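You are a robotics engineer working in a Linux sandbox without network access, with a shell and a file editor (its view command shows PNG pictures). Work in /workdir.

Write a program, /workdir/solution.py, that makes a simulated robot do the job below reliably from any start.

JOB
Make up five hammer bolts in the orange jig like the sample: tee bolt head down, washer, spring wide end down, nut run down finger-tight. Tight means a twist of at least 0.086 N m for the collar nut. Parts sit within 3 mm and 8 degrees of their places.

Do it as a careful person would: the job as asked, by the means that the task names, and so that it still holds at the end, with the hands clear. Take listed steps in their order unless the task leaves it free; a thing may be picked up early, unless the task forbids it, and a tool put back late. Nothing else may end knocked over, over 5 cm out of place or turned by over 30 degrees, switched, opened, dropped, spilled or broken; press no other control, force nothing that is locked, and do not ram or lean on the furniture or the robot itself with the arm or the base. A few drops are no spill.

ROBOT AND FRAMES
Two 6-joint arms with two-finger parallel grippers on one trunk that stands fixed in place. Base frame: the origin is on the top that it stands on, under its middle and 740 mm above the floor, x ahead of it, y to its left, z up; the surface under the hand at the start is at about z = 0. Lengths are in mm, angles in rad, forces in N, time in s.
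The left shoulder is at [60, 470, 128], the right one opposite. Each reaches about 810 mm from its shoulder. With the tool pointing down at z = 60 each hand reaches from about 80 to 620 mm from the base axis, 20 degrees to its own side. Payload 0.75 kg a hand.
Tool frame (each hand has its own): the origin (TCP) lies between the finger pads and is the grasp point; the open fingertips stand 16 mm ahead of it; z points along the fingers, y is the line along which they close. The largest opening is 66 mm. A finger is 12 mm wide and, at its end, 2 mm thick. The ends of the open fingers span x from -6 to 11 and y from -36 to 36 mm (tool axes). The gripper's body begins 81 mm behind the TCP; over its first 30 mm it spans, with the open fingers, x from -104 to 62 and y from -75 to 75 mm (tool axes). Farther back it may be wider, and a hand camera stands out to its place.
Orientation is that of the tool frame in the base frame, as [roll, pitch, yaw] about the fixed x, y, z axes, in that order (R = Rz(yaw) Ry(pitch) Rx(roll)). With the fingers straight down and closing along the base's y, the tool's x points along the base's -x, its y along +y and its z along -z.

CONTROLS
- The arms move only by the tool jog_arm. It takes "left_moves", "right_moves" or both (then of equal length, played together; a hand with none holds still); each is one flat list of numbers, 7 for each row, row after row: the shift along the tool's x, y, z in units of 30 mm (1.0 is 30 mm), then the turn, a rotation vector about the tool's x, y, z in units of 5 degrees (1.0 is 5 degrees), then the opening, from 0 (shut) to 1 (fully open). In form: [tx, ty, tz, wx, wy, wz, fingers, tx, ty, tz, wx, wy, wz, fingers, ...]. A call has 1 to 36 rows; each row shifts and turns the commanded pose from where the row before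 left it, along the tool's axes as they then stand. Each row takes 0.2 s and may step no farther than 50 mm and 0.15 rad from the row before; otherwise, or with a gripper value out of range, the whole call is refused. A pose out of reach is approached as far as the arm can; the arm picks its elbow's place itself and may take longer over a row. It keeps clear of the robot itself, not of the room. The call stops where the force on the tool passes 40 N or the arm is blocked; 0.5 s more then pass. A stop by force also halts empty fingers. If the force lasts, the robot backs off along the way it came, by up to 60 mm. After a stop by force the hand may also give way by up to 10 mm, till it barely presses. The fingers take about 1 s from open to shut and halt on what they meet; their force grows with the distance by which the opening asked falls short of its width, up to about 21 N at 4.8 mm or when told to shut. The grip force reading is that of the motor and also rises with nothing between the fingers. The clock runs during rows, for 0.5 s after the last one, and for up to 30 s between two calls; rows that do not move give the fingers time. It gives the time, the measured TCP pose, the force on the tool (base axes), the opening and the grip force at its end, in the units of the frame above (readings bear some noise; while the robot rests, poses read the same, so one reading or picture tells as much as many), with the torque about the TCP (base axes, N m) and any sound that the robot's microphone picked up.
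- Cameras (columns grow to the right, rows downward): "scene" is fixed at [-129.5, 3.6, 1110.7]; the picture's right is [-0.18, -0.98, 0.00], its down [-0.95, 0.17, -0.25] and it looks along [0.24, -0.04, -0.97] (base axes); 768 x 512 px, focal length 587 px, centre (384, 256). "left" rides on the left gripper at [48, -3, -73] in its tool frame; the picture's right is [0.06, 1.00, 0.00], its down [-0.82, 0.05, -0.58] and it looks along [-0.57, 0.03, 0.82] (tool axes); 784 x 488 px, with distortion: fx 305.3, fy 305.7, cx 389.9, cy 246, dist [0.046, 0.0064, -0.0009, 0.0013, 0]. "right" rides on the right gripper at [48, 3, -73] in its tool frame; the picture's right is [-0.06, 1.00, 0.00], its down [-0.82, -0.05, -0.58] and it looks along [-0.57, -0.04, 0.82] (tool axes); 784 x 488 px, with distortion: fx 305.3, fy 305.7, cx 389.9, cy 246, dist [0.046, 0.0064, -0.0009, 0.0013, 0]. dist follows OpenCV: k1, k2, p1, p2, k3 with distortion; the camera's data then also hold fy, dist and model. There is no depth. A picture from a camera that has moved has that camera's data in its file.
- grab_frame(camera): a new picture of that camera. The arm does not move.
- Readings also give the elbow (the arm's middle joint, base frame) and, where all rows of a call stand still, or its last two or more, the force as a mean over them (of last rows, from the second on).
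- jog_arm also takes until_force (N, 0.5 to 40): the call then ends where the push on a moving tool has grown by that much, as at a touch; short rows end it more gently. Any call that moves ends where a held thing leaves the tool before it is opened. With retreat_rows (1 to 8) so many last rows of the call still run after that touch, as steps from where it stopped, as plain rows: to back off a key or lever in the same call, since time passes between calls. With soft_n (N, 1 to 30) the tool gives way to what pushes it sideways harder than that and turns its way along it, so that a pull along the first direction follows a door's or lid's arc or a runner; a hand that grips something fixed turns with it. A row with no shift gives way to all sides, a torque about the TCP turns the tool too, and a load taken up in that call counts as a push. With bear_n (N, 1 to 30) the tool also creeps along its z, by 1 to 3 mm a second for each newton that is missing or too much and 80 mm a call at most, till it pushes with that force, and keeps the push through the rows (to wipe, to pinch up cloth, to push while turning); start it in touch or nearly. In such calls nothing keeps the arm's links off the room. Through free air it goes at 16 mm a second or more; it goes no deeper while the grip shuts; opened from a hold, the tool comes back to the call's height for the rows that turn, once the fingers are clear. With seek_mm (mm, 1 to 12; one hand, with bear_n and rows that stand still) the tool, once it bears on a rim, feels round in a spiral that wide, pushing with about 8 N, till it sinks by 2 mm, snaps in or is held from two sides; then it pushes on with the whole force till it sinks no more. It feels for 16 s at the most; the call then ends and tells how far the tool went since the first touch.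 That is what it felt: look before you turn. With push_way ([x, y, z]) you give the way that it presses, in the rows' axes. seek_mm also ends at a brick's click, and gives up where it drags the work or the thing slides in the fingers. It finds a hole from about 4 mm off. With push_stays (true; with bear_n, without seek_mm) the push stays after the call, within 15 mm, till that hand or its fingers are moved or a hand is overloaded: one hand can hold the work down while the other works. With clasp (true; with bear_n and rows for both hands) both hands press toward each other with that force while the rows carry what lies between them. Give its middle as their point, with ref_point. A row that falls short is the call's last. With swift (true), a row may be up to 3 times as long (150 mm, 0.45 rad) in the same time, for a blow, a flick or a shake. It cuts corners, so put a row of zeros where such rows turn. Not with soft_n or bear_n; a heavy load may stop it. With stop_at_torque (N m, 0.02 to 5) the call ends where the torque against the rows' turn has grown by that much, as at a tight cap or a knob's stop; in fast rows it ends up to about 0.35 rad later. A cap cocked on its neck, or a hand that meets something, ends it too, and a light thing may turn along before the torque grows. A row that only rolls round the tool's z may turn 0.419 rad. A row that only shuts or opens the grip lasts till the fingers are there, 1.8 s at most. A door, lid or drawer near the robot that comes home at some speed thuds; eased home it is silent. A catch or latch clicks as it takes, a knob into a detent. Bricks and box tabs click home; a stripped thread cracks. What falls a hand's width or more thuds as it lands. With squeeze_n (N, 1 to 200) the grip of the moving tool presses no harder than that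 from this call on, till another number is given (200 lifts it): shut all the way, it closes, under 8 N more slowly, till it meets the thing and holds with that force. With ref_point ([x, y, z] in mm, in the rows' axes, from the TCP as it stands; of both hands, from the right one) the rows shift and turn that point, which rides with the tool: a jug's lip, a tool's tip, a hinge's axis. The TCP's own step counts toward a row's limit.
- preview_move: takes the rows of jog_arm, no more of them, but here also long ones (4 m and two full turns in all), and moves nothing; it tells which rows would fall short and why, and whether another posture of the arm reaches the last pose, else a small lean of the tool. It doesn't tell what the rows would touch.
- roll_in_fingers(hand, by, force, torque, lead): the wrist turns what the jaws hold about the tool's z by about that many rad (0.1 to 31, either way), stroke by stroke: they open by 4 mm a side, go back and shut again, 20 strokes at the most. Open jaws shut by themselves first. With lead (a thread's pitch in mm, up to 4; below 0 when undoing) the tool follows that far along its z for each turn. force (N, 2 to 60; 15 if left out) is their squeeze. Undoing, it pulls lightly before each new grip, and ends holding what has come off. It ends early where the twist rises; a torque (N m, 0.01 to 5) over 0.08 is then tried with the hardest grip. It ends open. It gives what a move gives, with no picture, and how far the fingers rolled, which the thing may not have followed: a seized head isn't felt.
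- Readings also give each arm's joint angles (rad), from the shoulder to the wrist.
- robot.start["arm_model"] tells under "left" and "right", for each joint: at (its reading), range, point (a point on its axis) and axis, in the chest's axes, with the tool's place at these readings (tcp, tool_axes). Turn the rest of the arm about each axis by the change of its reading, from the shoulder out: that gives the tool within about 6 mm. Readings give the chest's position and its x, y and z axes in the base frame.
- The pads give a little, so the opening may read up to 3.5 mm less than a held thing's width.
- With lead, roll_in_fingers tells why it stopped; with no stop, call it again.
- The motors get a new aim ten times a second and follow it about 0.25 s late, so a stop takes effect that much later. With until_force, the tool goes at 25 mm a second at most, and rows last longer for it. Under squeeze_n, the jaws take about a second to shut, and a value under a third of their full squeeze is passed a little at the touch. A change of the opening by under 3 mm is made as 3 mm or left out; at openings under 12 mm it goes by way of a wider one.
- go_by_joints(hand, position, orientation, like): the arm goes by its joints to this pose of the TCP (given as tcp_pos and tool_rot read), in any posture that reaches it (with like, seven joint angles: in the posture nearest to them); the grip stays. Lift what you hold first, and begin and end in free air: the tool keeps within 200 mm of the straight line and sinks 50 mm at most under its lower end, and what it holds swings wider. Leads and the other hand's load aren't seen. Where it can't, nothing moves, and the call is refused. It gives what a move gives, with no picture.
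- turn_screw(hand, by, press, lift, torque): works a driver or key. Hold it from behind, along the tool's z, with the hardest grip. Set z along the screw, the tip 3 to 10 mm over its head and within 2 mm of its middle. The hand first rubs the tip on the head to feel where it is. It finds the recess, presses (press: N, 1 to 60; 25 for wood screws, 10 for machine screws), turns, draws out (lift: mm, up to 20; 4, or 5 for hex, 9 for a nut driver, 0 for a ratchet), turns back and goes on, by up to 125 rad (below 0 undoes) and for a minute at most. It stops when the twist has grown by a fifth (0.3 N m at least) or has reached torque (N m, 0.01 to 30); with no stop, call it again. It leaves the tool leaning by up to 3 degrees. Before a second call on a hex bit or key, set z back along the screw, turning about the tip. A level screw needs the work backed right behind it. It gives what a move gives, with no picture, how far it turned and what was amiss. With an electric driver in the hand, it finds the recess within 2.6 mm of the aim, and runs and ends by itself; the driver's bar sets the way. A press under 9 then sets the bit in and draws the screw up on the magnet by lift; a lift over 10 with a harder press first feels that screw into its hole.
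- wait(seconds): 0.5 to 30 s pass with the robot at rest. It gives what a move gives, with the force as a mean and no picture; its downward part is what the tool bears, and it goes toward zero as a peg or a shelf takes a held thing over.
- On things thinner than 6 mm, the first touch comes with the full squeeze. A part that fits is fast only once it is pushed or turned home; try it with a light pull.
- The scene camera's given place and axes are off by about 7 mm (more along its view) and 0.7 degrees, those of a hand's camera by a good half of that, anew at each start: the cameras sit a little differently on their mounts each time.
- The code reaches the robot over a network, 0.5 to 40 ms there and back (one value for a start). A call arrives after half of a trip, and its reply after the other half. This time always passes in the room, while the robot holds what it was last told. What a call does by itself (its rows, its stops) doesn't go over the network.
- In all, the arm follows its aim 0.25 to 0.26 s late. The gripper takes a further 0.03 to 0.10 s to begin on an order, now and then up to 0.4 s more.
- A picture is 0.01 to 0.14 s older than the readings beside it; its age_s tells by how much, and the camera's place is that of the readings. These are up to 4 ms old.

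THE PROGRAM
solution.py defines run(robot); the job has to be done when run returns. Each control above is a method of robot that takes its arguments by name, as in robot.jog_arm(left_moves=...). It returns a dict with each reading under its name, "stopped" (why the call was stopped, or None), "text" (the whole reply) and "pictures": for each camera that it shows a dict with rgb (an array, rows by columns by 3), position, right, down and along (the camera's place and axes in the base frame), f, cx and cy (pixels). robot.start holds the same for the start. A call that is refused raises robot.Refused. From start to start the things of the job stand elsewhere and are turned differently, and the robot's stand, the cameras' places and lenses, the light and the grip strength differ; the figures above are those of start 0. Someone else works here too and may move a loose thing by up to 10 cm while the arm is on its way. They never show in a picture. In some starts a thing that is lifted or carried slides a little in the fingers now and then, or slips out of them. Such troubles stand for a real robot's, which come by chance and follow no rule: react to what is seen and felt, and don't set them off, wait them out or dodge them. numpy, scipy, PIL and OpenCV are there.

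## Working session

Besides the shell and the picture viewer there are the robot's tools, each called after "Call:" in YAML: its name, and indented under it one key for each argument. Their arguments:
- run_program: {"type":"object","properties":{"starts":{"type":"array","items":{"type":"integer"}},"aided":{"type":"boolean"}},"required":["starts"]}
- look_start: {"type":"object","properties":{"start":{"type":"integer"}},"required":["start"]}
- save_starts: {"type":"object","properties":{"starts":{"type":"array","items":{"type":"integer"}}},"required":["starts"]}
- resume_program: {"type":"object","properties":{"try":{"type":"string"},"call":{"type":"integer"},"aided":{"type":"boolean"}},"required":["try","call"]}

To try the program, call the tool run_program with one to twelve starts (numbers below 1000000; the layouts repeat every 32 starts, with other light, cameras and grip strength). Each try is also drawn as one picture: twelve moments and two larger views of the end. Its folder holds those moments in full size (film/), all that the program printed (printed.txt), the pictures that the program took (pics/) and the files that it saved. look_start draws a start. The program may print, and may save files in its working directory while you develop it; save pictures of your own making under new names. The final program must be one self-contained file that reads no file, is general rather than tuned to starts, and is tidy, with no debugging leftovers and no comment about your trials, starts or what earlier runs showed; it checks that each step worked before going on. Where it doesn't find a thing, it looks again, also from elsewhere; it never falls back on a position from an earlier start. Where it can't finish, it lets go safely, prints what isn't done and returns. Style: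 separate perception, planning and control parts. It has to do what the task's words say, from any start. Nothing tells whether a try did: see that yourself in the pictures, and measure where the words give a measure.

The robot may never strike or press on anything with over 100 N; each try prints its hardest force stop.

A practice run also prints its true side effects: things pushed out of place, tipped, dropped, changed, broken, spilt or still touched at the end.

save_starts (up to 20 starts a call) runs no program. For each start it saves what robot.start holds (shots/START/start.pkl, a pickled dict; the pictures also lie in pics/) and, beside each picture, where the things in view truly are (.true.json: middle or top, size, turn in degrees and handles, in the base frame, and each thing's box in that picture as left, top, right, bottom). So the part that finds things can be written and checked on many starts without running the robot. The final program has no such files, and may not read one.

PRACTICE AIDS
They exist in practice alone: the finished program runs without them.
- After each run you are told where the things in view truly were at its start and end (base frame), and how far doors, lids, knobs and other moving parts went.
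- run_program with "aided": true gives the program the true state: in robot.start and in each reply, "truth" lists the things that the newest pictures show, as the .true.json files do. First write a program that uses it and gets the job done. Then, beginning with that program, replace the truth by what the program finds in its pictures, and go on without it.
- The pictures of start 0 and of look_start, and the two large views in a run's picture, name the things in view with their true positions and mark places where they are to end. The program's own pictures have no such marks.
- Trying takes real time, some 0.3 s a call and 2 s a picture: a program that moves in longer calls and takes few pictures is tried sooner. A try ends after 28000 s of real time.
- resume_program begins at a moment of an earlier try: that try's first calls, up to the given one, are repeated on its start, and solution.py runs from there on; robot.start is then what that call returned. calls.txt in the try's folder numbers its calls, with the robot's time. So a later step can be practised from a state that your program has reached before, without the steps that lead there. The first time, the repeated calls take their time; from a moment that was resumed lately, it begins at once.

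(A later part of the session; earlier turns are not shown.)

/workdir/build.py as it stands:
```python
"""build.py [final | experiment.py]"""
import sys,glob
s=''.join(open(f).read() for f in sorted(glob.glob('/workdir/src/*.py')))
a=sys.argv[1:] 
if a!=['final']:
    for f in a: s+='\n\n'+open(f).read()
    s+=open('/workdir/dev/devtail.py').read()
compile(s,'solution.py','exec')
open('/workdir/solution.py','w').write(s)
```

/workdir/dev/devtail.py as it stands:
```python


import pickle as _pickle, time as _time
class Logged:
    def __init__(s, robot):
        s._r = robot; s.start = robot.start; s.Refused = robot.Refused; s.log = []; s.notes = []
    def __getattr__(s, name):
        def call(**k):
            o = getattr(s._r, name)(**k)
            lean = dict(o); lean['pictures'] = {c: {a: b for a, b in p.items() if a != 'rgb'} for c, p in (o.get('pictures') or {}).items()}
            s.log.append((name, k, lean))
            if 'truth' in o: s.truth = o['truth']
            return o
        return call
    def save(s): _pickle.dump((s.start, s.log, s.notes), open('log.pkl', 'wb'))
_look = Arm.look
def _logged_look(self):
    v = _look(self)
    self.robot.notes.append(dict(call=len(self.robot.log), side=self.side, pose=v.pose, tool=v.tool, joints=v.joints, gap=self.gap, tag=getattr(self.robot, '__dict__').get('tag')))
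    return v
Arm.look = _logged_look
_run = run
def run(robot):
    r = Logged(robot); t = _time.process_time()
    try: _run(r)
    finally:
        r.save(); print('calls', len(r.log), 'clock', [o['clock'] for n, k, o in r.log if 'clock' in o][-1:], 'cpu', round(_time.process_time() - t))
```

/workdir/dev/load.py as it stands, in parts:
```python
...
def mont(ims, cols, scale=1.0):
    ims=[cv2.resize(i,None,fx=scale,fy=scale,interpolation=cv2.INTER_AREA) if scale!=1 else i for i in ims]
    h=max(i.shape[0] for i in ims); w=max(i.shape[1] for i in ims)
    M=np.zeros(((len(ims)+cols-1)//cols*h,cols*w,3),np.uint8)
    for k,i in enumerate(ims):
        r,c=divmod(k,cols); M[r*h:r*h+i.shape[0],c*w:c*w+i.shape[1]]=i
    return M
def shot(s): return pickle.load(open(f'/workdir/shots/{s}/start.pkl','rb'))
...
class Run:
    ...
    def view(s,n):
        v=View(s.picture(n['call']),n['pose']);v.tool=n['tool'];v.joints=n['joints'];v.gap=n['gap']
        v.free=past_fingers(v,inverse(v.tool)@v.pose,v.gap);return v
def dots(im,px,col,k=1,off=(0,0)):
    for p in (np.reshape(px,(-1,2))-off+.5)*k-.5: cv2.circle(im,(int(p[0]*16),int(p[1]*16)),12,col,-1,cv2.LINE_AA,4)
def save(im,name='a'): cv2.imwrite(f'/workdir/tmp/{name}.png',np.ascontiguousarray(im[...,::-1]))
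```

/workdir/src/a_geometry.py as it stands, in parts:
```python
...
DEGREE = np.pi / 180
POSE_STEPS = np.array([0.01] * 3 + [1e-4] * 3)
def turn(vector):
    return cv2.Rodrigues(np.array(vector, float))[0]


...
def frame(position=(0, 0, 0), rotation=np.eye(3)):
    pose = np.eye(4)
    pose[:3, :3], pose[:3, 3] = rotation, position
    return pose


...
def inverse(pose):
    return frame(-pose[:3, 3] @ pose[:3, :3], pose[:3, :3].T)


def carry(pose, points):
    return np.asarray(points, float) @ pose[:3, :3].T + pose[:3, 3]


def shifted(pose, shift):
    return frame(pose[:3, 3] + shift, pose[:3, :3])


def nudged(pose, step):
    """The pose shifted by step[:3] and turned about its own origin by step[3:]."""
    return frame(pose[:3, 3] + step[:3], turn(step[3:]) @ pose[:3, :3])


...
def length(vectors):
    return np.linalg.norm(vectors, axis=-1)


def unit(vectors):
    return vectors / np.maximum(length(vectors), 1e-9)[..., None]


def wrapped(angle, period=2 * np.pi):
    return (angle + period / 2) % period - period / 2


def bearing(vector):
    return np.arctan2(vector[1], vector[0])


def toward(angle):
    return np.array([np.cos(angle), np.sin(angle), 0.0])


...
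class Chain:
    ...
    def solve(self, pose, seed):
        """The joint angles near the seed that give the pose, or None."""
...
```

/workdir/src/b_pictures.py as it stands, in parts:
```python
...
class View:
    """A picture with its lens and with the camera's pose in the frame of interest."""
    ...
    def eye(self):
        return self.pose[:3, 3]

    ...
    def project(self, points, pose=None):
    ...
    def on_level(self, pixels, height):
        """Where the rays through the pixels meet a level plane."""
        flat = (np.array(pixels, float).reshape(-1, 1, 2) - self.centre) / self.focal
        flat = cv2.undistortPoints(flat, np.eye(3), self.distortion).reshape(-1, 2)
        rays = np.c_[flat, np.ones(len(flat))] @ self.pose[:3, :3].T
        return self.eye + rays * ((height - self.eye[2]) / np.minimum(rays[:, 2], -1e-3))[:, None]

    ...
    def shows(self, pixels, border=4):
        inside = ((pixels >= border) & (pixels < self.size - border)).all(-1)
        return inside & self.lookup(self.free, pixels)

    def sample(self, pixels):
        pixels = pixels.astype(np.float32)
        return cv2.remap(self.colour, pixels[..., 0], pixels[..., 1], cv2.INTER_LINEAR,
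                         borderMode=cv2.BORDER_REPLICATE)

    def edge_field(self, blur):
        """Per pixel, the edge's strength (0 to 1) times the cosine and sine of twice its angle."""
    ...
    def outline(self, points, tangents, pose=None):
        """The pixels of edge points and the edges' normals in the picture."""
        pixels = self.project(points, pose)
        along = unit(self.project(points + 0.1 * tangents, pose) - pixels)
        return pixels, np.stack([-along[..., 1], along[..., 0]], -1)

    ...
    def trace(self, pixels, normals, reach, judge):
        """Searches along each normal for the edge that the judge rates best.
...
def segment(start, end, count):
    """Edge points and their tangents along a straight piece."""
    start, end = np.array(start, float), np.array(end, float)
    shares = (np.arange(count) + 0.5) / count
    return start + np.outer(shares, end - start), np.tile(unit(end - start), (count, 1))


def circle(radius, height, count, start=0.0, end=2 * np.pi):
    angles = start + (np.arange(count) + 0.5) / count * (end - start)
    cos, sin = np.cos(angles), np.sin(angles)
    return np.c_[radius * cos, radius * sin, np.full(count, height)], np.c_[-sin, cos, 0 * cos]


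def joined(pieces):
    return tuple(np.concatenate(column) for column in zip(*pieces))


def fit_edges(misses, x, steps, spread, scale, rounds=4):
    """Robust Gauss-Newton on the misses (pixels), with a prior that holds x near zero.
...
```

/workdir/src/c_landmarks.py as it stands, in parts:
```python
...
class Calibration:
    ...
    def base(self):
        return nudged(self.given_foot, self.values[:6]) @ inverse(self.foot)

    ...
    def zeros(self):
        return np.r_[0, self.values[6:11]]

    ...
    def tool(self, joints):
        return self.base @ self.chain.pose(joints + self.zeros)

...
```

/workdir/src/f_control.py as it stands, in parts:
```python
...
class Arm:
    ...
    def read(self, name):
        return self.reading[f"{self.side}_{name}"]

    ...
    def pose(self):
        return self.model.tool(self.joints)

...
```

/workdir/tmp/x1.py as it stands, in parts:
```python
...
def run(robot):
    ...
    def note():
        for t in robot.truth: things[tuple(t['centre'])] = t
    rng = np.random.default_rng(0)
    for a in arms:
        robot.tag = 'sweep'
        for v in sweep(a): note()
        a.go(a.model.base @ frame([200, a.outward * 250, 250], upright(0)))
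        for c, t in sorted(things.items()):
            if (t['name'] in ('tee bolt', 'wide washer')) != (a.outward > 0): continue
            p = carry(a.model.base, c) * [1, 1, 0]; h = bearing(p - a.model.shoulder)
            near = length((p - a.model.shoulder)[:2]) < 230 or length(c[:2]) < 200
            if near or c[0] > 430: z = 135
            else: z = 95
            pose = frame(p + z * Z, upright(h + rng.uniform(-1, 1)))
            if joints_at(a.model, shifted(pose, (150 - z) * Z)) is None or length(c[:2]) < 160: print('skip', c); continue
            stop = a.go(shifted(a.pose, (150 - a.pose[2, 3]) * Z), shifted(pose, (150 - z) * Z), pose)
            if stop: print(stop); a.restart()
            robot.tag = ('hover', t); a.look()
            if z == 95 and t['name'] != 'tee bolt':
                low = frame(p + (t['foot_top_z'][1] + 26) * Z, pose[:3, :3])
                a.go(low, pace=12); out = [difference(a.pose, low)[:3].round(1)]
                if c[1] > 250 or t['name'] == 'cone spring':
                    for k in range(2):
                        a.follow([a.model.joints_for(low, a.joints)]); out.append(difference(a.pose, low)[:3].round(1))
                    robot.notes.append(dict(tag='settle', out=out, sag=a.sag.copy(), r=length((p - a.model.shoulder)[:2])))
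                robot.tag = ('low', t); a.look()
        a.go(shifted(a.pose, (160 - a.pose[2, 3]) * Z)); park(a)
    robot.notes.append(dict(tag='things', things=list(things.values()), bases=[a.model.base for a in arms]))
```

View /workdir/tmp/a.png

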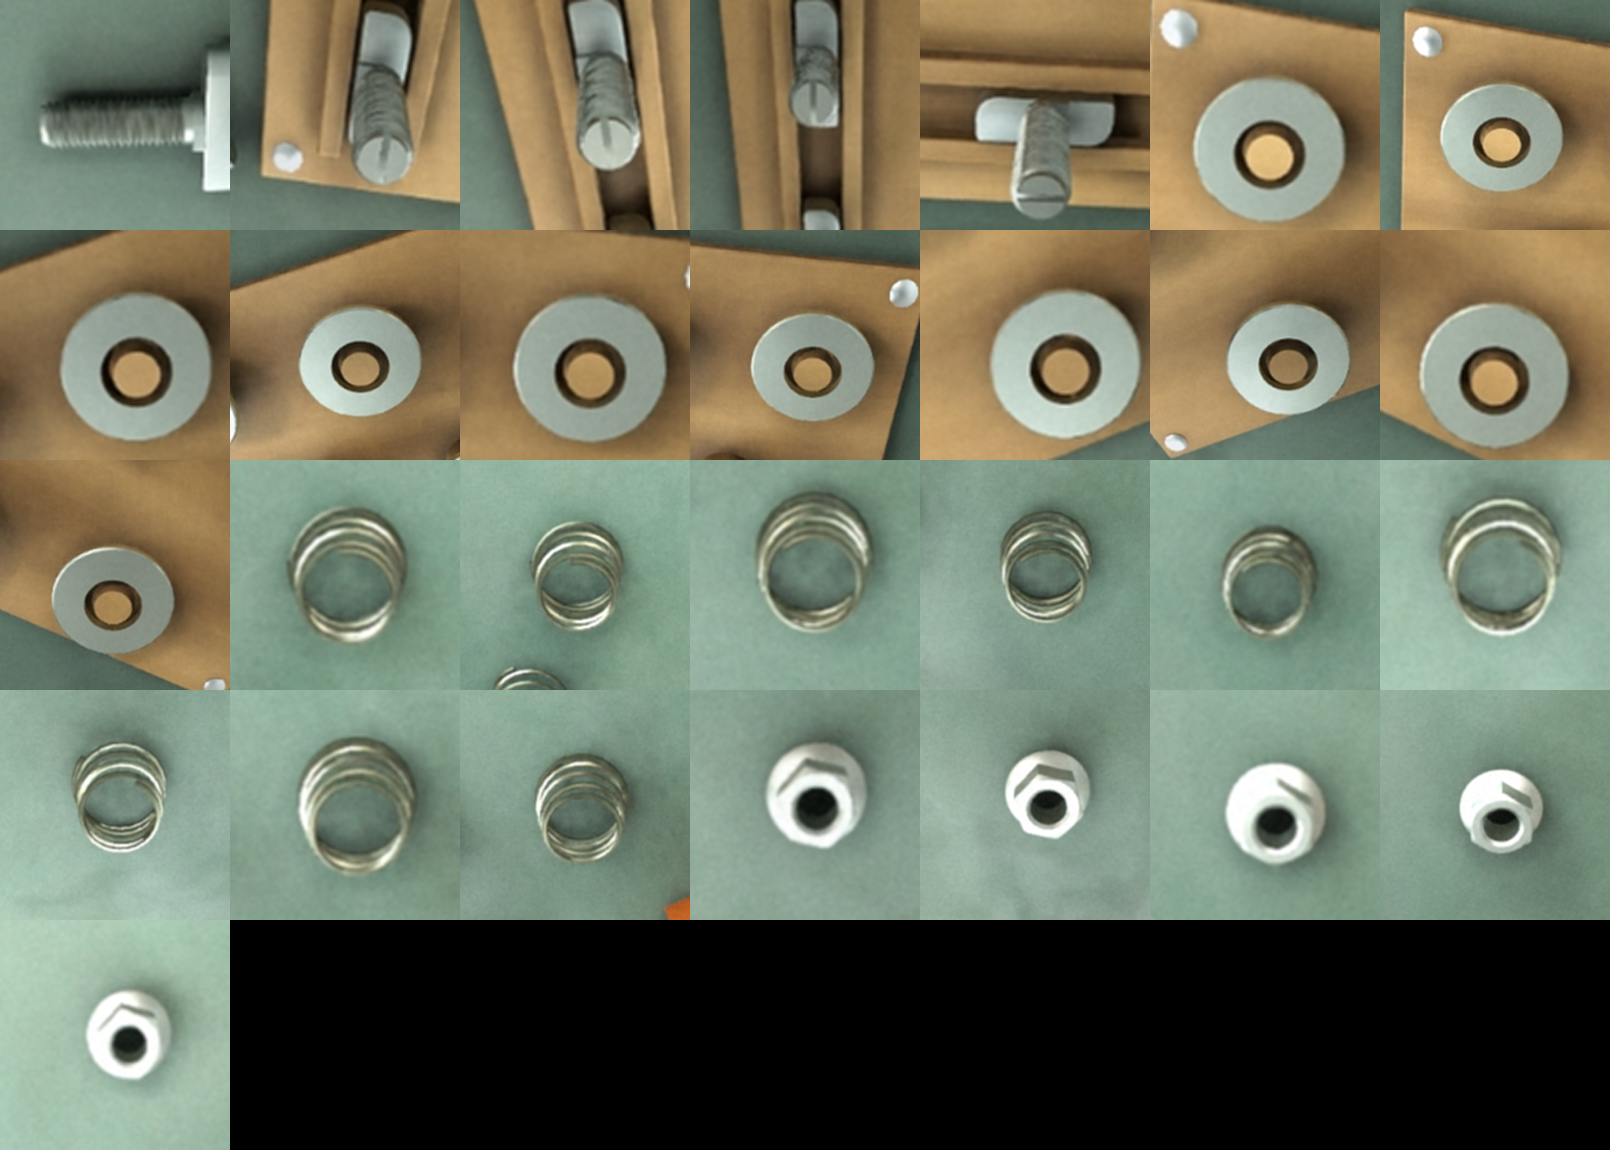

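```bash
cd /workdir
cat > src/d_shapes.py <<'E'


# =============================================================================
# Perception: the shapes of the parts
#
# A part's frame lies in the middle of its underside, z along its axis.
# =============================================================================

EDGE_SPACING = 2.0


def ring(radius, height):
    return circle(radius, height, int(2 * np.pi * radius / EDGE_SPACING))


def line(start, end):
    return segment(start, end, max(1, round(length(np.subtract(end, start)) / EDGE_SPACING)))


class Prism:
    """A convex piece of a part, with an outline that runs counter-clockwise."""

    def __init__(self, outline, low, high):
        self.low, self.high = low, high
        self.outline = np.array(outline, float)
        sides = unit(np.roll(self.outline, -1, 0) - self.outline)
        outward = np.c_[sides[:, 1], -sides[:, 0], np.zeros(len(sides))]
        self.normals = np.vstack([outward, Z, -Z])
        self.offsets = np.r_[(outward[:, :2] * self.outline).sum(1), high, -low]
        self.sharp = self.outline[(sides * np.roll(sides, 1, 0)).sum(1) < 0.7]
        self.corners = np.vstack([np.c_[self.outline, np.full(len(sides), z)] for z in (low, high)])

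    @cached_property
    def fixed_edges(self):
        rims = [line([*a, z], [*b, z]) for z in (self.low, self.high)
                for a, b in zip(self.outline, np.roll(self.outline, -1, 0))]
        return joined(rims + [line([*a, self.low], [*a, self.high]) for a in self.sharp])

    def edges(self, eye):
        return self.fixed_edges

    def hides(self, points, eye):
        room = self.offsets - 0.1 - points @ self.normals.T
        rate = (eye - points) @ self.normals.T + 1e-9
        enters = np.where(rate < 0, room / rate, 0).max(1)
        leaves = np.where(rate > 0, room / rate, 1).min(1)
        return np.maximum(enters, 0) < leaves


class Cylinder(Prism):
    def __init__(self, radius, low, high):
        super().__init__(circle(radius, 0, 20)[0][:, :2], low, high)
        self.radius = radius

    @cached_property
    def fixed_edges(self):
        return joined(ring(self.radius, z) for z in (self.low, self.high))

    def edges(self, eye):
        half = np.arccos(min(1.0, self.radius / max(length(eye[:2]), 1e-6)))
        feet = [self.radius * toward(bearing(eye) + angle) for angle in (half, -half)]
        return joined([self.fixed_edges] + [line(p + self.low * Z, p + self.high * Z) for p in feet])


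class Solid:
    """A part made of convex pieces, with marks such as the rims of a bore."""

    def __init__(self, pieces, marks):
        self.pieces, self.marks = pieces, joined(marks)
        self.corners = np.vstack([piece.corners for piece in pieces])

    def edges(self, eye):
        points, tangents = joined([piece.edges(eye) for piece in self.pieces] + [self.marks])
        seen = ~np.any([piece.hides(points, eye) for piece in self.pieces], axis=0)
        return points[seen], tangents[seen]


class Coil:
    """A conical spring whose end turns lie closer than the others."""

    def __init__(self, wide, narrow, height, wire, turns, closed):
        self.wire = wire
        laps = np.linspace(0, turns, int(turns * 26))
        heights = np.interp(laps, [0, closed[0], turns - closed[0], turns],
                            [wire, wire + closed[1], height - wire - closed[1], height - wire])
        radii = np.interp(laps, [0, turns], [wide, narrow])
        self.points = np.c_[radii * np.cos(2 * np.pi * laps), radii * np.sin(2 * np.pi * laps), heights]
        self.tangents = unit(np.gradient(self.points, axis=0))
        self.corners = np.vstack([ring(wide + wire, 0)[0], ring(narrow + wire, height)[0]])

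    def edges(self, eye):
        aside = self.wire * unit(np.cross(self.tangents, eye - self.points))
        return np.vstack([self.points + aside, self.points - aside]), np.vstack([self.tangents] * 2)


def tee_head(half_length, half_width, rounding):
    angles = np.linspace(0, np.pi / 2, 5)
    arc = np.c_[np.cos(angles), np.sin(angles)] * rounding + [half_length - rounding, half_width - rounding]
    half = np.vstack([[half_length, -half_width], arc])
    return np.vstack([half, -half])
E
cat > tmp/t7.py <<'E'
exec(open('/workdir/dev/load.py').read())
R=Run('009_start22')
ims=[]
N=[n for n in R.notes if n['tag'] and n['tag'][0] in('hover','low')]
for i,h,off in ((0,75,15),(4,60,0),(16,60,0),(21,60,0),(25,50,0),(27,50,0)):
    n=N[i];v=R.view(n);t=n['tag'][1];p=v.project(v.tool[:3,3]*[1,1,0]+t['centre'][2]*Z).astype(int)
    im=cv2.getRectSubPix(v.rgb,(2*h,2*h),(float(p[0]+off),float(p[1])));ims.append(cv2.resize(im,(460,460),interpolation=cv2.INTER_CUBIC));print(t['name'],t['yaw'],t['centre'],v.eye,bearing(-v.tool[:,0])/DEGREE)
save(mont(ims,3))
E
python3 tmp/t7.py
```

```text
tee bolt 128.0 [150.0, 194.0, 6.0] [-193.47  254.04  170.98] -56.706307807259265
tee bolt -90.0 [275.0, 315.0, 32.0] [-91.28 334.87 171.37] -0.4002575855089344
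cone spring 5.0 [159.0, -207.0, 12.0] [-139.71 -237.35  126.15] 104.91767534197254
cone spring -158.0 [309.0, -327.0, 12.0] [ -44.77 -286.13  126.01] -24.078477010936417
collar nut 126.0 [401.0, -275.0, 7.0] [  43.28 -248.62  115.25] -7.853982630256524
collar nut 73.0 [418.0, -210.0, 7.0] [  93.75 -242.25  114.54] 77.07969698103751
```

View /workdir/tmp/a.png

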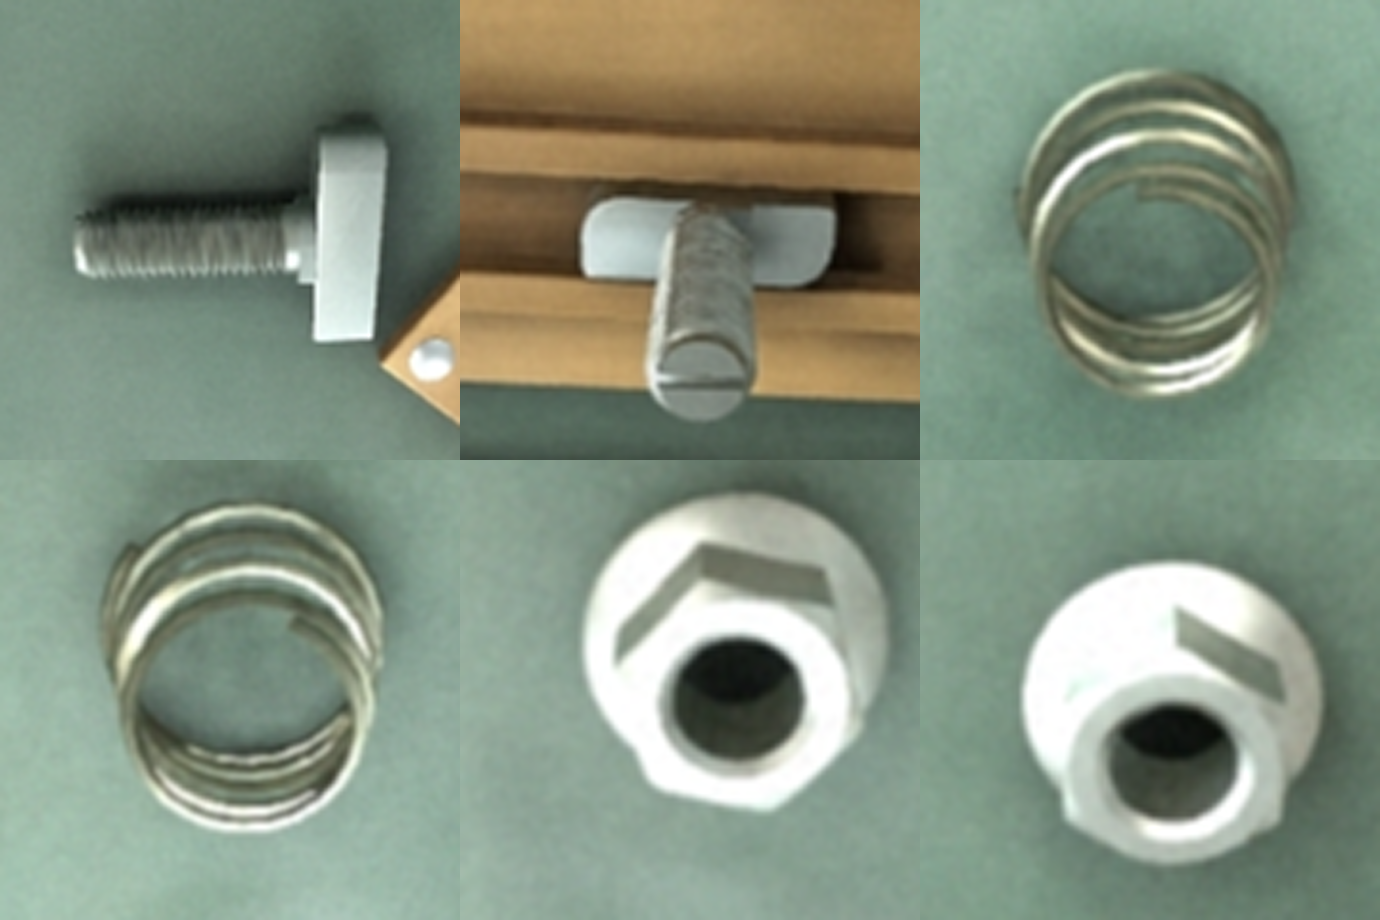

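```bash
cd /workdir; cat > src/d_zparts.py <<'E'


# =============================================================================
# Perception: finding the parts
# =============================================================================

def match(view, shape, pose, reach):
    """Slides the shape's edges over the picture by up to so many pixels.

    Returns the evidence for the best place and the pose that is shifted there, level."""
    points, tangents = shape.edges(carry(inverse(pose), view.eye))
    pixels, normals = view.outline(carry(pose, points), tangents @ pose[:3, :3].T)
    steps = np.arange(-(reach // 2) * 2, reach + 1, 2)
    shifts = np.stack(np.meshgrid(steps, steps), -1).reshape(-1, 1, 2)
    merit = view.agreement(pixels + shifts, normals, 1.5) - 0.2
    merit = (merit * view.shows(pixels + shifts)).sum(1)
    middle = carry(pose, points.mean(0))
    moved = view.on_level(view.project(middle) + shifts[merit.argmax()], middle[2])[0]
    return merit.max(), shifted(pose, moved - middle)


def support(view, shape, pose):
    """The evidence for the shape at this pose, how well its edges agree, and the share in sight."""
    points, tangents = shape.edges(carry(inverse(pose), view.eye))
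    pixels, normals = view.outline(carry(pose, points), tangents @ pose[:3, :3].T)
    shown = view.shows(pixels)
    agreement = view.agreement(pixels[shown], normals[shown], 0.6)
    return (agreement - 0.25).sum(), agreement.sum() / max(len(agreement), 1), shown.mean()


def fit_shape(views, shape, pose, spread, radii=(4, 2.5, 2)):
    """The pose near the given one that puts the shape's edges on those of the pictures."""
    step = np.zeros(6)
    for radius in radii:
        now, traces = nudged(pose, step), []
        for view in views:
            points, tangents = shape.edges(carry(inverse(now), view.eye))
            pixels, normals = view.outline(carry(now, points), tangents @ now[:3, :3].T)
            edges, seen = view.trace(pixels, normals, radius, any_edge)
            seen &= view.agreement(edges, normals, 0.6) > 0.2
            traces.append((view, points[seen], edges[seen], normals[seen]))

        def misses(x):
            return np.concatenate([((view.project(carry(nudged(pose, x), points)) - edges) * normals).sum(1)
                                   for view, points, edges, normals in traces])

        step = fit_edges(misses, step, POSE_STEPS, spread, max(radius / 3, 0.8), rounds=2)[0]
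    return nudged(pose, step)
E
cat > tmp/t8.py <<'E'
exec(open('/workdir/dev/load.py').read())
from scipy.optimize import minimize
R=Run('009_start22')
N=[n for n in R.notes if n['tag'] and n['tag'][0] in('hover','low')]
mk={'tee bolt':(lambda p:Solid([Prism(tee_head(p[0],p[1],p[2]),0,p[3]),Cylinder(p[4],p[3],p[5])],[ring(p[6],p[7])]),[17,6,4,10,5.8,51,4.8,52]),
'wide washer':(lambda p:Solid([Cylinder(p[0],0,p[1])],[ring(p[2],p[1])]),[18,4,8.5]),
'collar nut':(lambda p:Solid([Cylinder(p[0],0,p[1]),Prism(circle(p[2],0,6)[0][:,:2],p[1],p[3])],[ring(p[4],p[5])]),[13,3,10.4,12.5,5.3,12]),
'cone spring':(lambda p:Coil(p[0],p[1],p[2],p[3],p[4],p[5:7]),[15,11.3,24,1,4.2,.7,1.8])}
ims=[]
for name,(f,p) in mk.items():
    G={}
    for n in N:
        if n['tag'][1]['name']==name: G.setdefault(tuple(n['tag'][1]['centre']),[]).append(n)
    items=[];p=np.array(p,float)
    for c,ns in G.items():
        t=ns[0]['tag'][1];V=[R.view(n) for n in ns];pos=V[0].tool[:3,3]*[1,1,0]+t['foot_top_z'][0]*Z;y=t['yaw']*DEGREE
        if c[2]==6: P0=[frame(pos+6*Z,turn(a*Z)@turn(np.pi/2*X))@frame(-26*Z) for a in np.arange(0,6.28,.1)]
        else: P0=[frame(pos,turn((y+a)*Z)) for a in ((0,) if name in('tee bolt','wide washer') else np.arange(0,6.28,.26))]
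        sc,P=max((match(V[-1],f(p),P,30) for P in P0),key=lambda r:r[0])
        items.append([V,P,t])
    for it in range(4):
        for I in items: I[1]=fit_shape(I[0],f(p),I[1],[3,3,.3,.005,.005,.3])
        def cost(q):
            s=f(q);tot=0
            for V,P,t in items:
                for v in V:
                    pts,tg=s.edges(carry(inverse(P),v.eye));u,nn=v.outline(carry(P,pts),tg@P[:3,:3].T);u=u.astype(np.float32)[None]
                    F=cv2.remap(v.edge_field(.8),u[...,0],u[...,1],cv2.INTER_LINEAR)[0]
                    tot+=(F[:,0]*(nn[:,0]**2-nn[:,1]**2)+2*F[:,1]*nn[:,0]*nn[:,1]).mean()
            return -tot
        for i in range(len(p)):
            ds=np.arange(-4,5)*(.05 if name=='cone spring' and i in(3,4,5) else .15);cs=[cost(p+d*np.eye(len(p))[i]) for d in ds];p[i]+=ds[np.argmin(cs)]
    print(name,p)
    for V,P,t in items:
        print('  ',(P[:3,3]-np.r_[t['centre'][:2],t['foot_top_z'][0]]).round(1),round(wrapped(bearing(P[:3,0])-t['yaw']*DEGREE)/DEGREE),[np.round(support(v,f(p),P),2).tolist() for v in V])
    for V,P,t in items[:1]+items[-1:]:
        v=V[-1];c=v.project(carry(P,f(p).corners.mean(0))).astype(int);h=65;im=cv2.resize(v.rgb[c[1]-h:c[1]+h,c[0]-h:c[0]+h],None,fx=3,fy=3,interpolation=cv2.INTER_CUBIC)
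        dots(im,v.project(carry(P,f(p).edges(carry(inverse(P),v.eye))[0])),(255,0,0),3,c-h);ims.append(im)
save(mont(ims,4))
E
python3 tmp/t8.py
```

```text
tee bolt [17.    6.15  2.8  10.45  5.95 51.9   3.   49.6 ]
   [-290.    37.3    6.1] -179 [[46.51, 0.59, 1.0]]
   [-310.3   20.1    0.3] -1 [[65.83, 0.73, 1.0]]
   [-309.8   20.3   -0. ] -3 [[51.51, 0.71, 1.0]]
   [-309.4   20.1   -0.4] -3 [[59.73, 0.69, 1.0]]
   [-308.    20.3   -0.3] 1 [[46.79, 0.59, 1.0]]
wide washer [17.7   3.55  8.35]
   [-310.2   19.8    1.3] -2 [[75.31, 0.92, 1.0], [66.58, 0.86, 1.0]]
   [-309.5   19.9    0.4] -4 [[76.76, 0.94, 1.0], [73.21, 0.92, 1.0]]
   [-309.5   19.9    1.3] -14 [[74.57, 0.92, 1.0], [68.78, 0.87, 1.0]]
   [-309.7   20.     1. ] -12 [[79.21, 0.96, 1.0], [72.91, 0.91, 1.0]]
   [-309.8   19.8    1.5] 12 [[74.82, 0.92, 1.0], [68.84, 0.88, 1.0]]
collar nut [12.85  3.15 10.25 12.05  5.45 12.  ]
   [-310.3   20.5    0.7] 29 [[75.41, 0.78, 1.0], [73.08, 0.8, 1.0]]
   [-310.4   19.4    0.7] 30 [[65.78, 0.74, 1.0], [60.38, 0.74, 1.0]]
   [-310.6   20.2    0.2] -153 [[72.14, 0.75, 1.0]]
cone spring [15.3  11.3  25.2   0.65  4.25  0.5   2.55]
   [-309.6   20.2   -1.6] 90 [[79.75, 0.61, 1.0], [71.63, 0.58, 1.0]]
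   [-309.9   19.9   -0.9] -20 [[83.17, 0.63, 1.0], [91.08, 0.66, 1.0]]
   [-310.7   18.7    0.2] 72 [[83.44, 0.63, 1.0]]
   [-311.2   19.8    1.1] 143 [[90.74, 0.66, 1.0], [91.51, 0.67, 1.0]]
   [-310.7   19.7   -0.5] 155 [[72.55, 0.58, 1.0], [69.16, 0.56, 1.0]]
```

View /workdir/tmp/a.png

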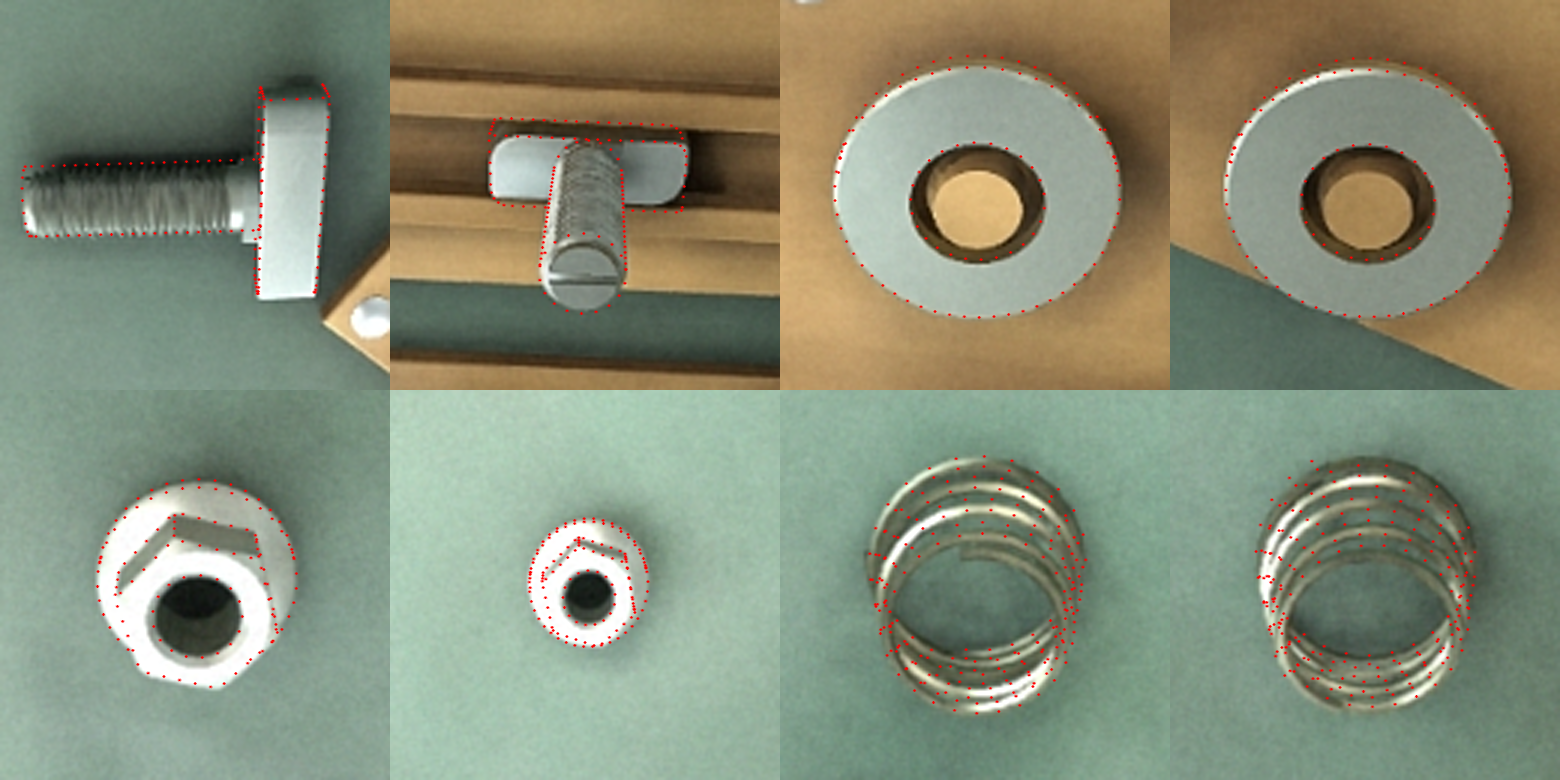

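```bash
cd /workdir; cat > tmp/t9.py <<'E'
exec(open('/workdir/dev/load.py').read())
from scipy.optimize import differential_evolution
R=Run('009_start22')
N=[n for n in R.notes if n['tag'] and n['tag'][0] in('hover','low') and n['tag'][1]['name']=='cone spring']
G={}
for n in N: G.setdefault(tuple(n['tag'][1]['centre']),[]).append(n)
items=[[[R.view(n) for n in ns],frame([c[0]-310.2,c[1]+19.8,0],turn(ns[0]['tag'][1]['yaw']*DEGREE*Z))] for c,ns in G.items()]
class C2(Coil):
    def __init__(s,wide,narrow,z0,z1,wire,c0,c1,turns,mode):
        s.wire=wire;laps=np.linspace(0,turns,int(turns*26))
        h=np.interp(laps,[0,c0,turns-c0,turns],[z0,z0+c1,z1-c1,z1]);r=np.interp(laps,[0,turns],[wide,narrow]) if mode==0 else np.interp(h,[z0,z1],[wide,narrow])
        s.points=np.c_[r*np.cos(2*np.pi*laps),r*np.sin(2*np.pi*laps),h];s.tangents=unit(np.gradient(s.points,axis=0))
def cost(s):
    tot=0;k=0
    for V,P in items:
        for v in V:
            pts,tg=s.edges(carry(inverse(P),v.eye));u,nn=v.outline(carry(P,pts),tg@P[:3,:3].T);u=u.astype(np.float32)[None]
            F=cv2.remap(v.edge_field(.6),u[...,0],u[...,1],cv2.INTER_LINEAR)[0]
            tot+=(F[:,0]*(nn[:,0]**2-nn[:,1]**2)+2*F[:,1]*nn[:,0]*nn[:,1]).mean();k+=1
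    return -tot/k
for turns,mode in((4.75,0),(4.75,1),(3.75,0),(3.75,1)):
    for it in range(2):
        r=differential_evolution(lambda p:cost(C2(*p,turns,mode)),[(14,16),(10.5,12),(0,2),(22,24),(.5,1.1),(.3,1.2),(0,3)],maxiter=14,popsize=6,seed=it,polish=False)
        print(turns,mode,r.x,r.fun)
        if turns==4.75 and mode==0:
            for I in items: I[1]=fit_shape(I[0],C2(*r.x,turns,mode),I[1],[1,1,.3,.005,.005,.02])
E
python3 tmp/t9.py
```

```text
4.75 0 [15.1  10.6   1.9  22.24  0.84  1.16  2.39] -0.6095370763066522
4.75 0 [15.28 10.74  1.62 23.87  0.8   0.31  0.32] -0.6165983682064775
4.75 1 [14.74 11.28  1.76 22.58  0.86  0.87  1.44] -0.6167480678519259
4.75 1 [14.9  10.99  1.25 23.79  0.78  0.34  0.43] -0.6202676521818772
3.75 0 [15.52 10.62  1.67 23.72  0.78  0.66  0.9 ] -0.6149509861443216
3.75 0 [15.23 11.02  1.13 23.59  0.58  0.66  0.81] -0.610474103731027
3.75 1 [14.74 11.28  1.76 22.58  0.86  0.87  1.44] -0.6084901262517072
3.75 1 [15.22 11.1   1.99 22.51  0.93  0.87  2.42] -0.6121284306566335
```

```bash
cd /workdir; cat > tmp/t10.py <<'E'
exec(open('/workdir/dev/load.py').read())
R=Run('009_start22');S=[R.view(n) for n in R.notes if n['tag']=='sweep']
def ray(v,p):
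    q=v.on_level([p],v.eye[2]-100)[0];return unit(q-v.eye)
def tri(*obs):
    A=0;b=0
    for i,p in obs:
        v=S[i];r=ray(v,np.array(p)/.66-[[0,784,1568][i%3],330*(i//3)]);P=np.eye(3)-np.outer(r,r);A=A+P;b=b+P@v.eye
    return np.linalg.solve(A,b)
def lev(i,p,z): return S[i].on_level([np.array(p)/.66-[[0,784,1568][i%3],330*(i//3)]],z)[0]
print('eyes',[v.eye.round() for v in S[:6]])
print('card top corner -y',tri((6,(378,525)),(7,(899,601))),'sample top',tri((1,(614,111)),(7,(975,536))))
print('card corner +y at z',[lev(0,(103,100),z) for z in(60,80,100)],[lev(7,(1030,578),z) for z in(60,80,100)])
print('base',tri((1,(520,66)),(7,(853,508))),tri((1,(677,78)),(7,(1017,491))),tri((0,(140,47)),(1,(684,120))),tri((6,(348,471)),(7,(846,549))))
print('rack',[lev(3,p,6) for p in((231,268),(361,273),(346,349),(232,344))],[lev(2,p,6) for p in((1265,67),(1390,72),(1375,141),(1264,138))])
print('pole',[lev(5,p,0) for p in((1163,290),(1120,240),(1130,330))],[lev(11,p,0) for p in((1421,720),(1460,757))])
print('left plate',[lev(4,p,15) for p in((874,240),(866,302),(915,338),(990,339))], 'right',[lev(10,p,15) for p in((667,660),(682,725),(658,770),(592,772))])
print(R.notes[-1]['bases'][0][:3,3],R.notes[-1]['bases'][1][:3,3])
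print('wall',lev(2,(1441,170),0),lev(2,(1545,52),0),'back',lev(0,(300,163),0),'front edge',lev(5,(1300,229),0))
E
python3 tmp/t10.py
```

```text
eyes [array([ 76., 245., 286.]), array([ 23., 243., 310.]), array([-45., 245., 324.]), array([-159.,  247.,  326.]), array([-226.,  249.,  329.]), array([-292.,  249.,  325.])]
card top corner -y [ 137.74 -145.89  212.48] sample top [175.67  40.13  63.41]
card corner +y at z [array([262.02,  46.94,  60.  ]), array([245.58,  64.49,  80.  ]), array([229.14,  82.04, 100.  ])] [array([258.13, 163.07,  60.  ]), array([240.09, 133.53,  80.  ]), array([222.06, 104.  , 100.  ])]
base [152.66 -98.25  -0.67] [148.34 108.98   6.86] [203.69 110.93  31.84] [ 207.08 -103.78   22.47]
rack [array([-120.69,  215.14,    6.  ]), array([-121.97,  395.77,    6.  ]), array([ -6.81, 411.93,   6.  ]), array([ -7.54, 213.75,   6.  ])] [array([ 13.85, 214.42,   6.  ]), array([ 14.2 , 396.14,   6.  ]), array([127.8 , 407.91,   6.  ]), array([128.41, 208.71,   6.  ])]
pole [array([-314.35,   72.52,    0.  ]), array([-369.32,   30.68,    0.  ]), array([-256.42,   16.09,    0.  ])] [array([-310.8 ,  -29.96,    0.  ]), array([-255.19,   32.9 ,    0.  ])]
left plate [array([-270.36,  377.07,   15.  ]), array([-198.75,  387.06,   15.  ]), array([-149.14,  476.1 ,   15.  ]), array([-150.25,  586.35,   15.  ])] right [array([-279.09, -340.97,   15.  ]), array([-208.38, -344.1 ,   15.  ]), array([-147.76, -398.89,   15.  ]), array([-149.34, -497.4 ,   15.  ])]
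[-319.57   20.87   -3.78] [-307.41   19.31   -1.15]
wall [192.95 560.19   0.  ] [-10.39 596.43   0.  ] back [475.73 365.61   0.  ] front edge [-397.23  264.14    0.  ]
```

```bash
cd /workdir; cat > tmp/t11.py <<'E'
exec(open('/workdir/dev/load.py').read())
R=Run('009_start22');S=[R.view(n) for n in R.notes if n['tag']=='sweep']
xs=np.arange(500,-450,-1.);ys=np.arange(720,-720,-1.)
P=np.stack([*np.meshgrid(xs,ys,indexing='ij'),np.zeros((len(xs),len(ys)))],-1)
best=np.full(P.shape[:2],1e9);out=np.zeros(P.shape,np.uint8)
for v in S:
    u=v.project(P);d=length(P[...,:2]-v.eye[:2]);ok=v.shows(u)&(d<best)
    out[ok]=v.sample(u)[ok];best[ok]=d[ok]
for x in range(-400,500,100): cv2.line(out,(0,500-x),(1440,500-x),(255,255,0),1);cv2.putText(out,str(x),(0,497-x),0,.5,(255,0,0),1)
for y in range(-700,701,100): cv2.line(out,(720-y,0),(720-y,950),(255,255,0),1);cv2.putText(out,str(y),(722-y,12),0,.5,(255,0,0),1)
save(out)
E
python3 tmp/t11.py
```

```text
(no output)
```

View /workdir/tmp/a.png

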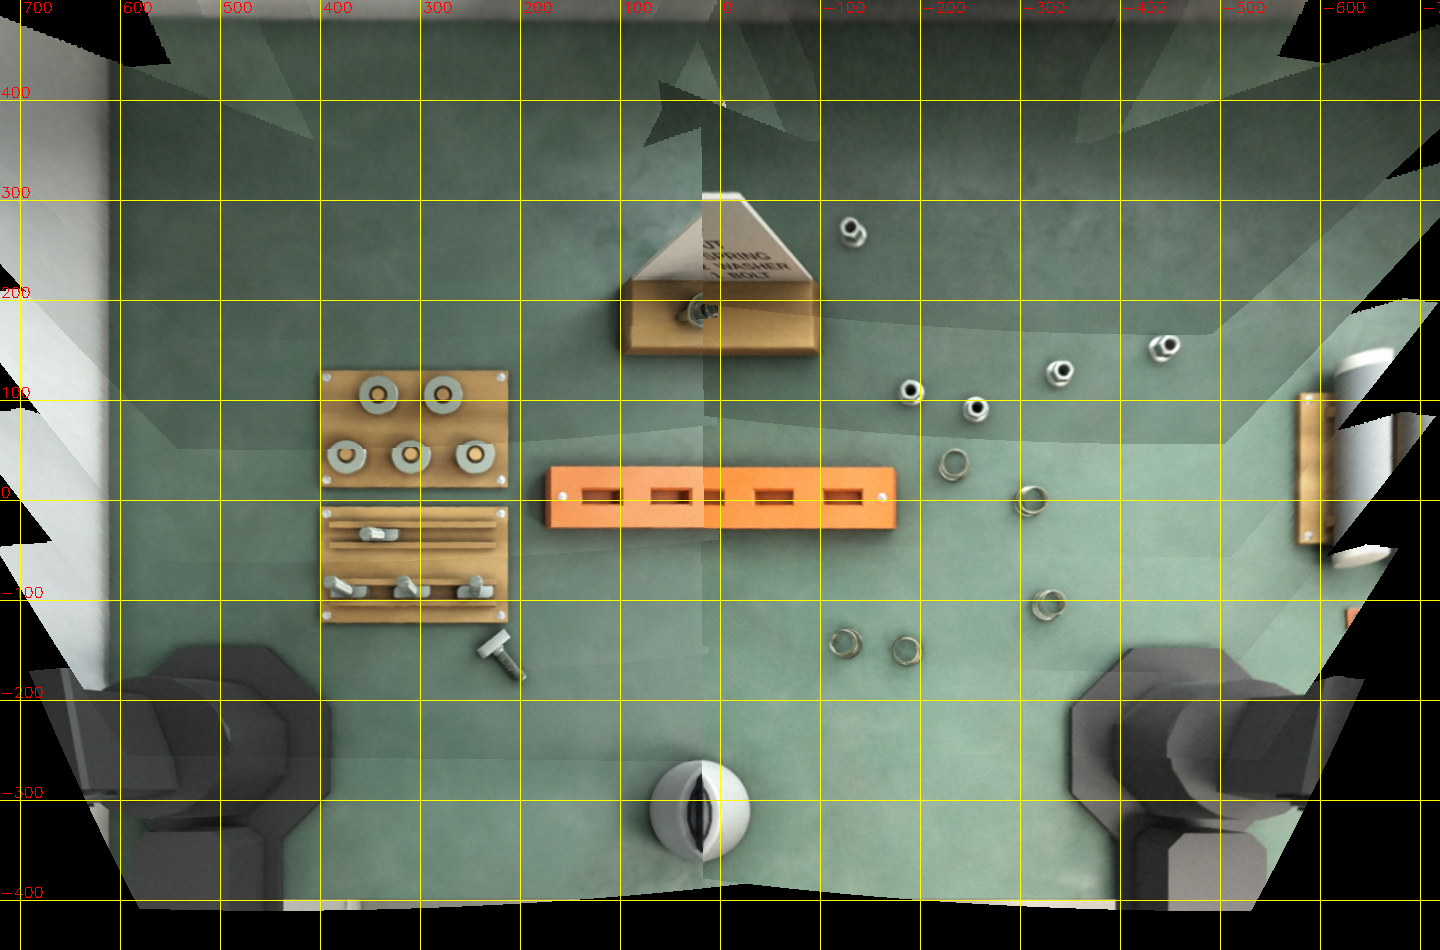

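```bash
cd /workdir; cat > tmp/t12.py <<'E'
exec(open('/workdir/dev/load.py').read())
for name in('009_start22','009_start10','008'):
    R=Run(name);o=[(e[2]['left_elbow'][1],i,e[2]['left_joint angles'][:2],e[2]['left_wrist_force']) for i,e in enumerate(R.log) if 'left_elbow' in e[2]]
    print(name,sorted(o)[-4:])
ims=[]
for s in (8,10,11,23):
    d=shot(s);v=View(d['pictures']['scene']);im=v.rgb.copy()
    for y in (590,690): dots(im,v.project([[x,y,0] for x in range(-100,700,10)]),(255,0,0))
    ims.append(im[:,:400])
save(mont(ims,4,.9))
E
python3 tmp/t12.py
```

```text
009_start22 [(507.9, 61, [1.175, -0.332], [1.2, -3.0, 4.6]), (513.8, 72, [0.705, -0.422], [3.6, 1.3, 0.5]), (513.8, 73, [0.702, -0.422], [4.2, -3.6, 2.6]), (524.9, 63, [1.361, -0.38], [-0.4, -2.9, 3.5])]
009_start10 [(482.0, 2, [0.138, -0.492], [-1.7, -1.8, -1.2]), (482.0, 3, [0.138, -0.492], [-1.6, 0.0, -0.4]), (483.0, 28, [0.147, -0.485], [0.8, -0.2, 0.0]), (491.1, 0, [0.433, -0.361], [2.2, -0.6, 2.6])]
008 [(482.0, 2, [0.138, -0.483], [4.1, -1.9, 5.0]), (482.0, 3, [0.138, -0.483], [3.4, -0.2, 2.8]), (482.7, 29, [0.141, -0.499], [2.1, -0.8, 2.1]), (483.1, 28, [0.143, -0.499], [3.5, -1.0, 3.4])]
```

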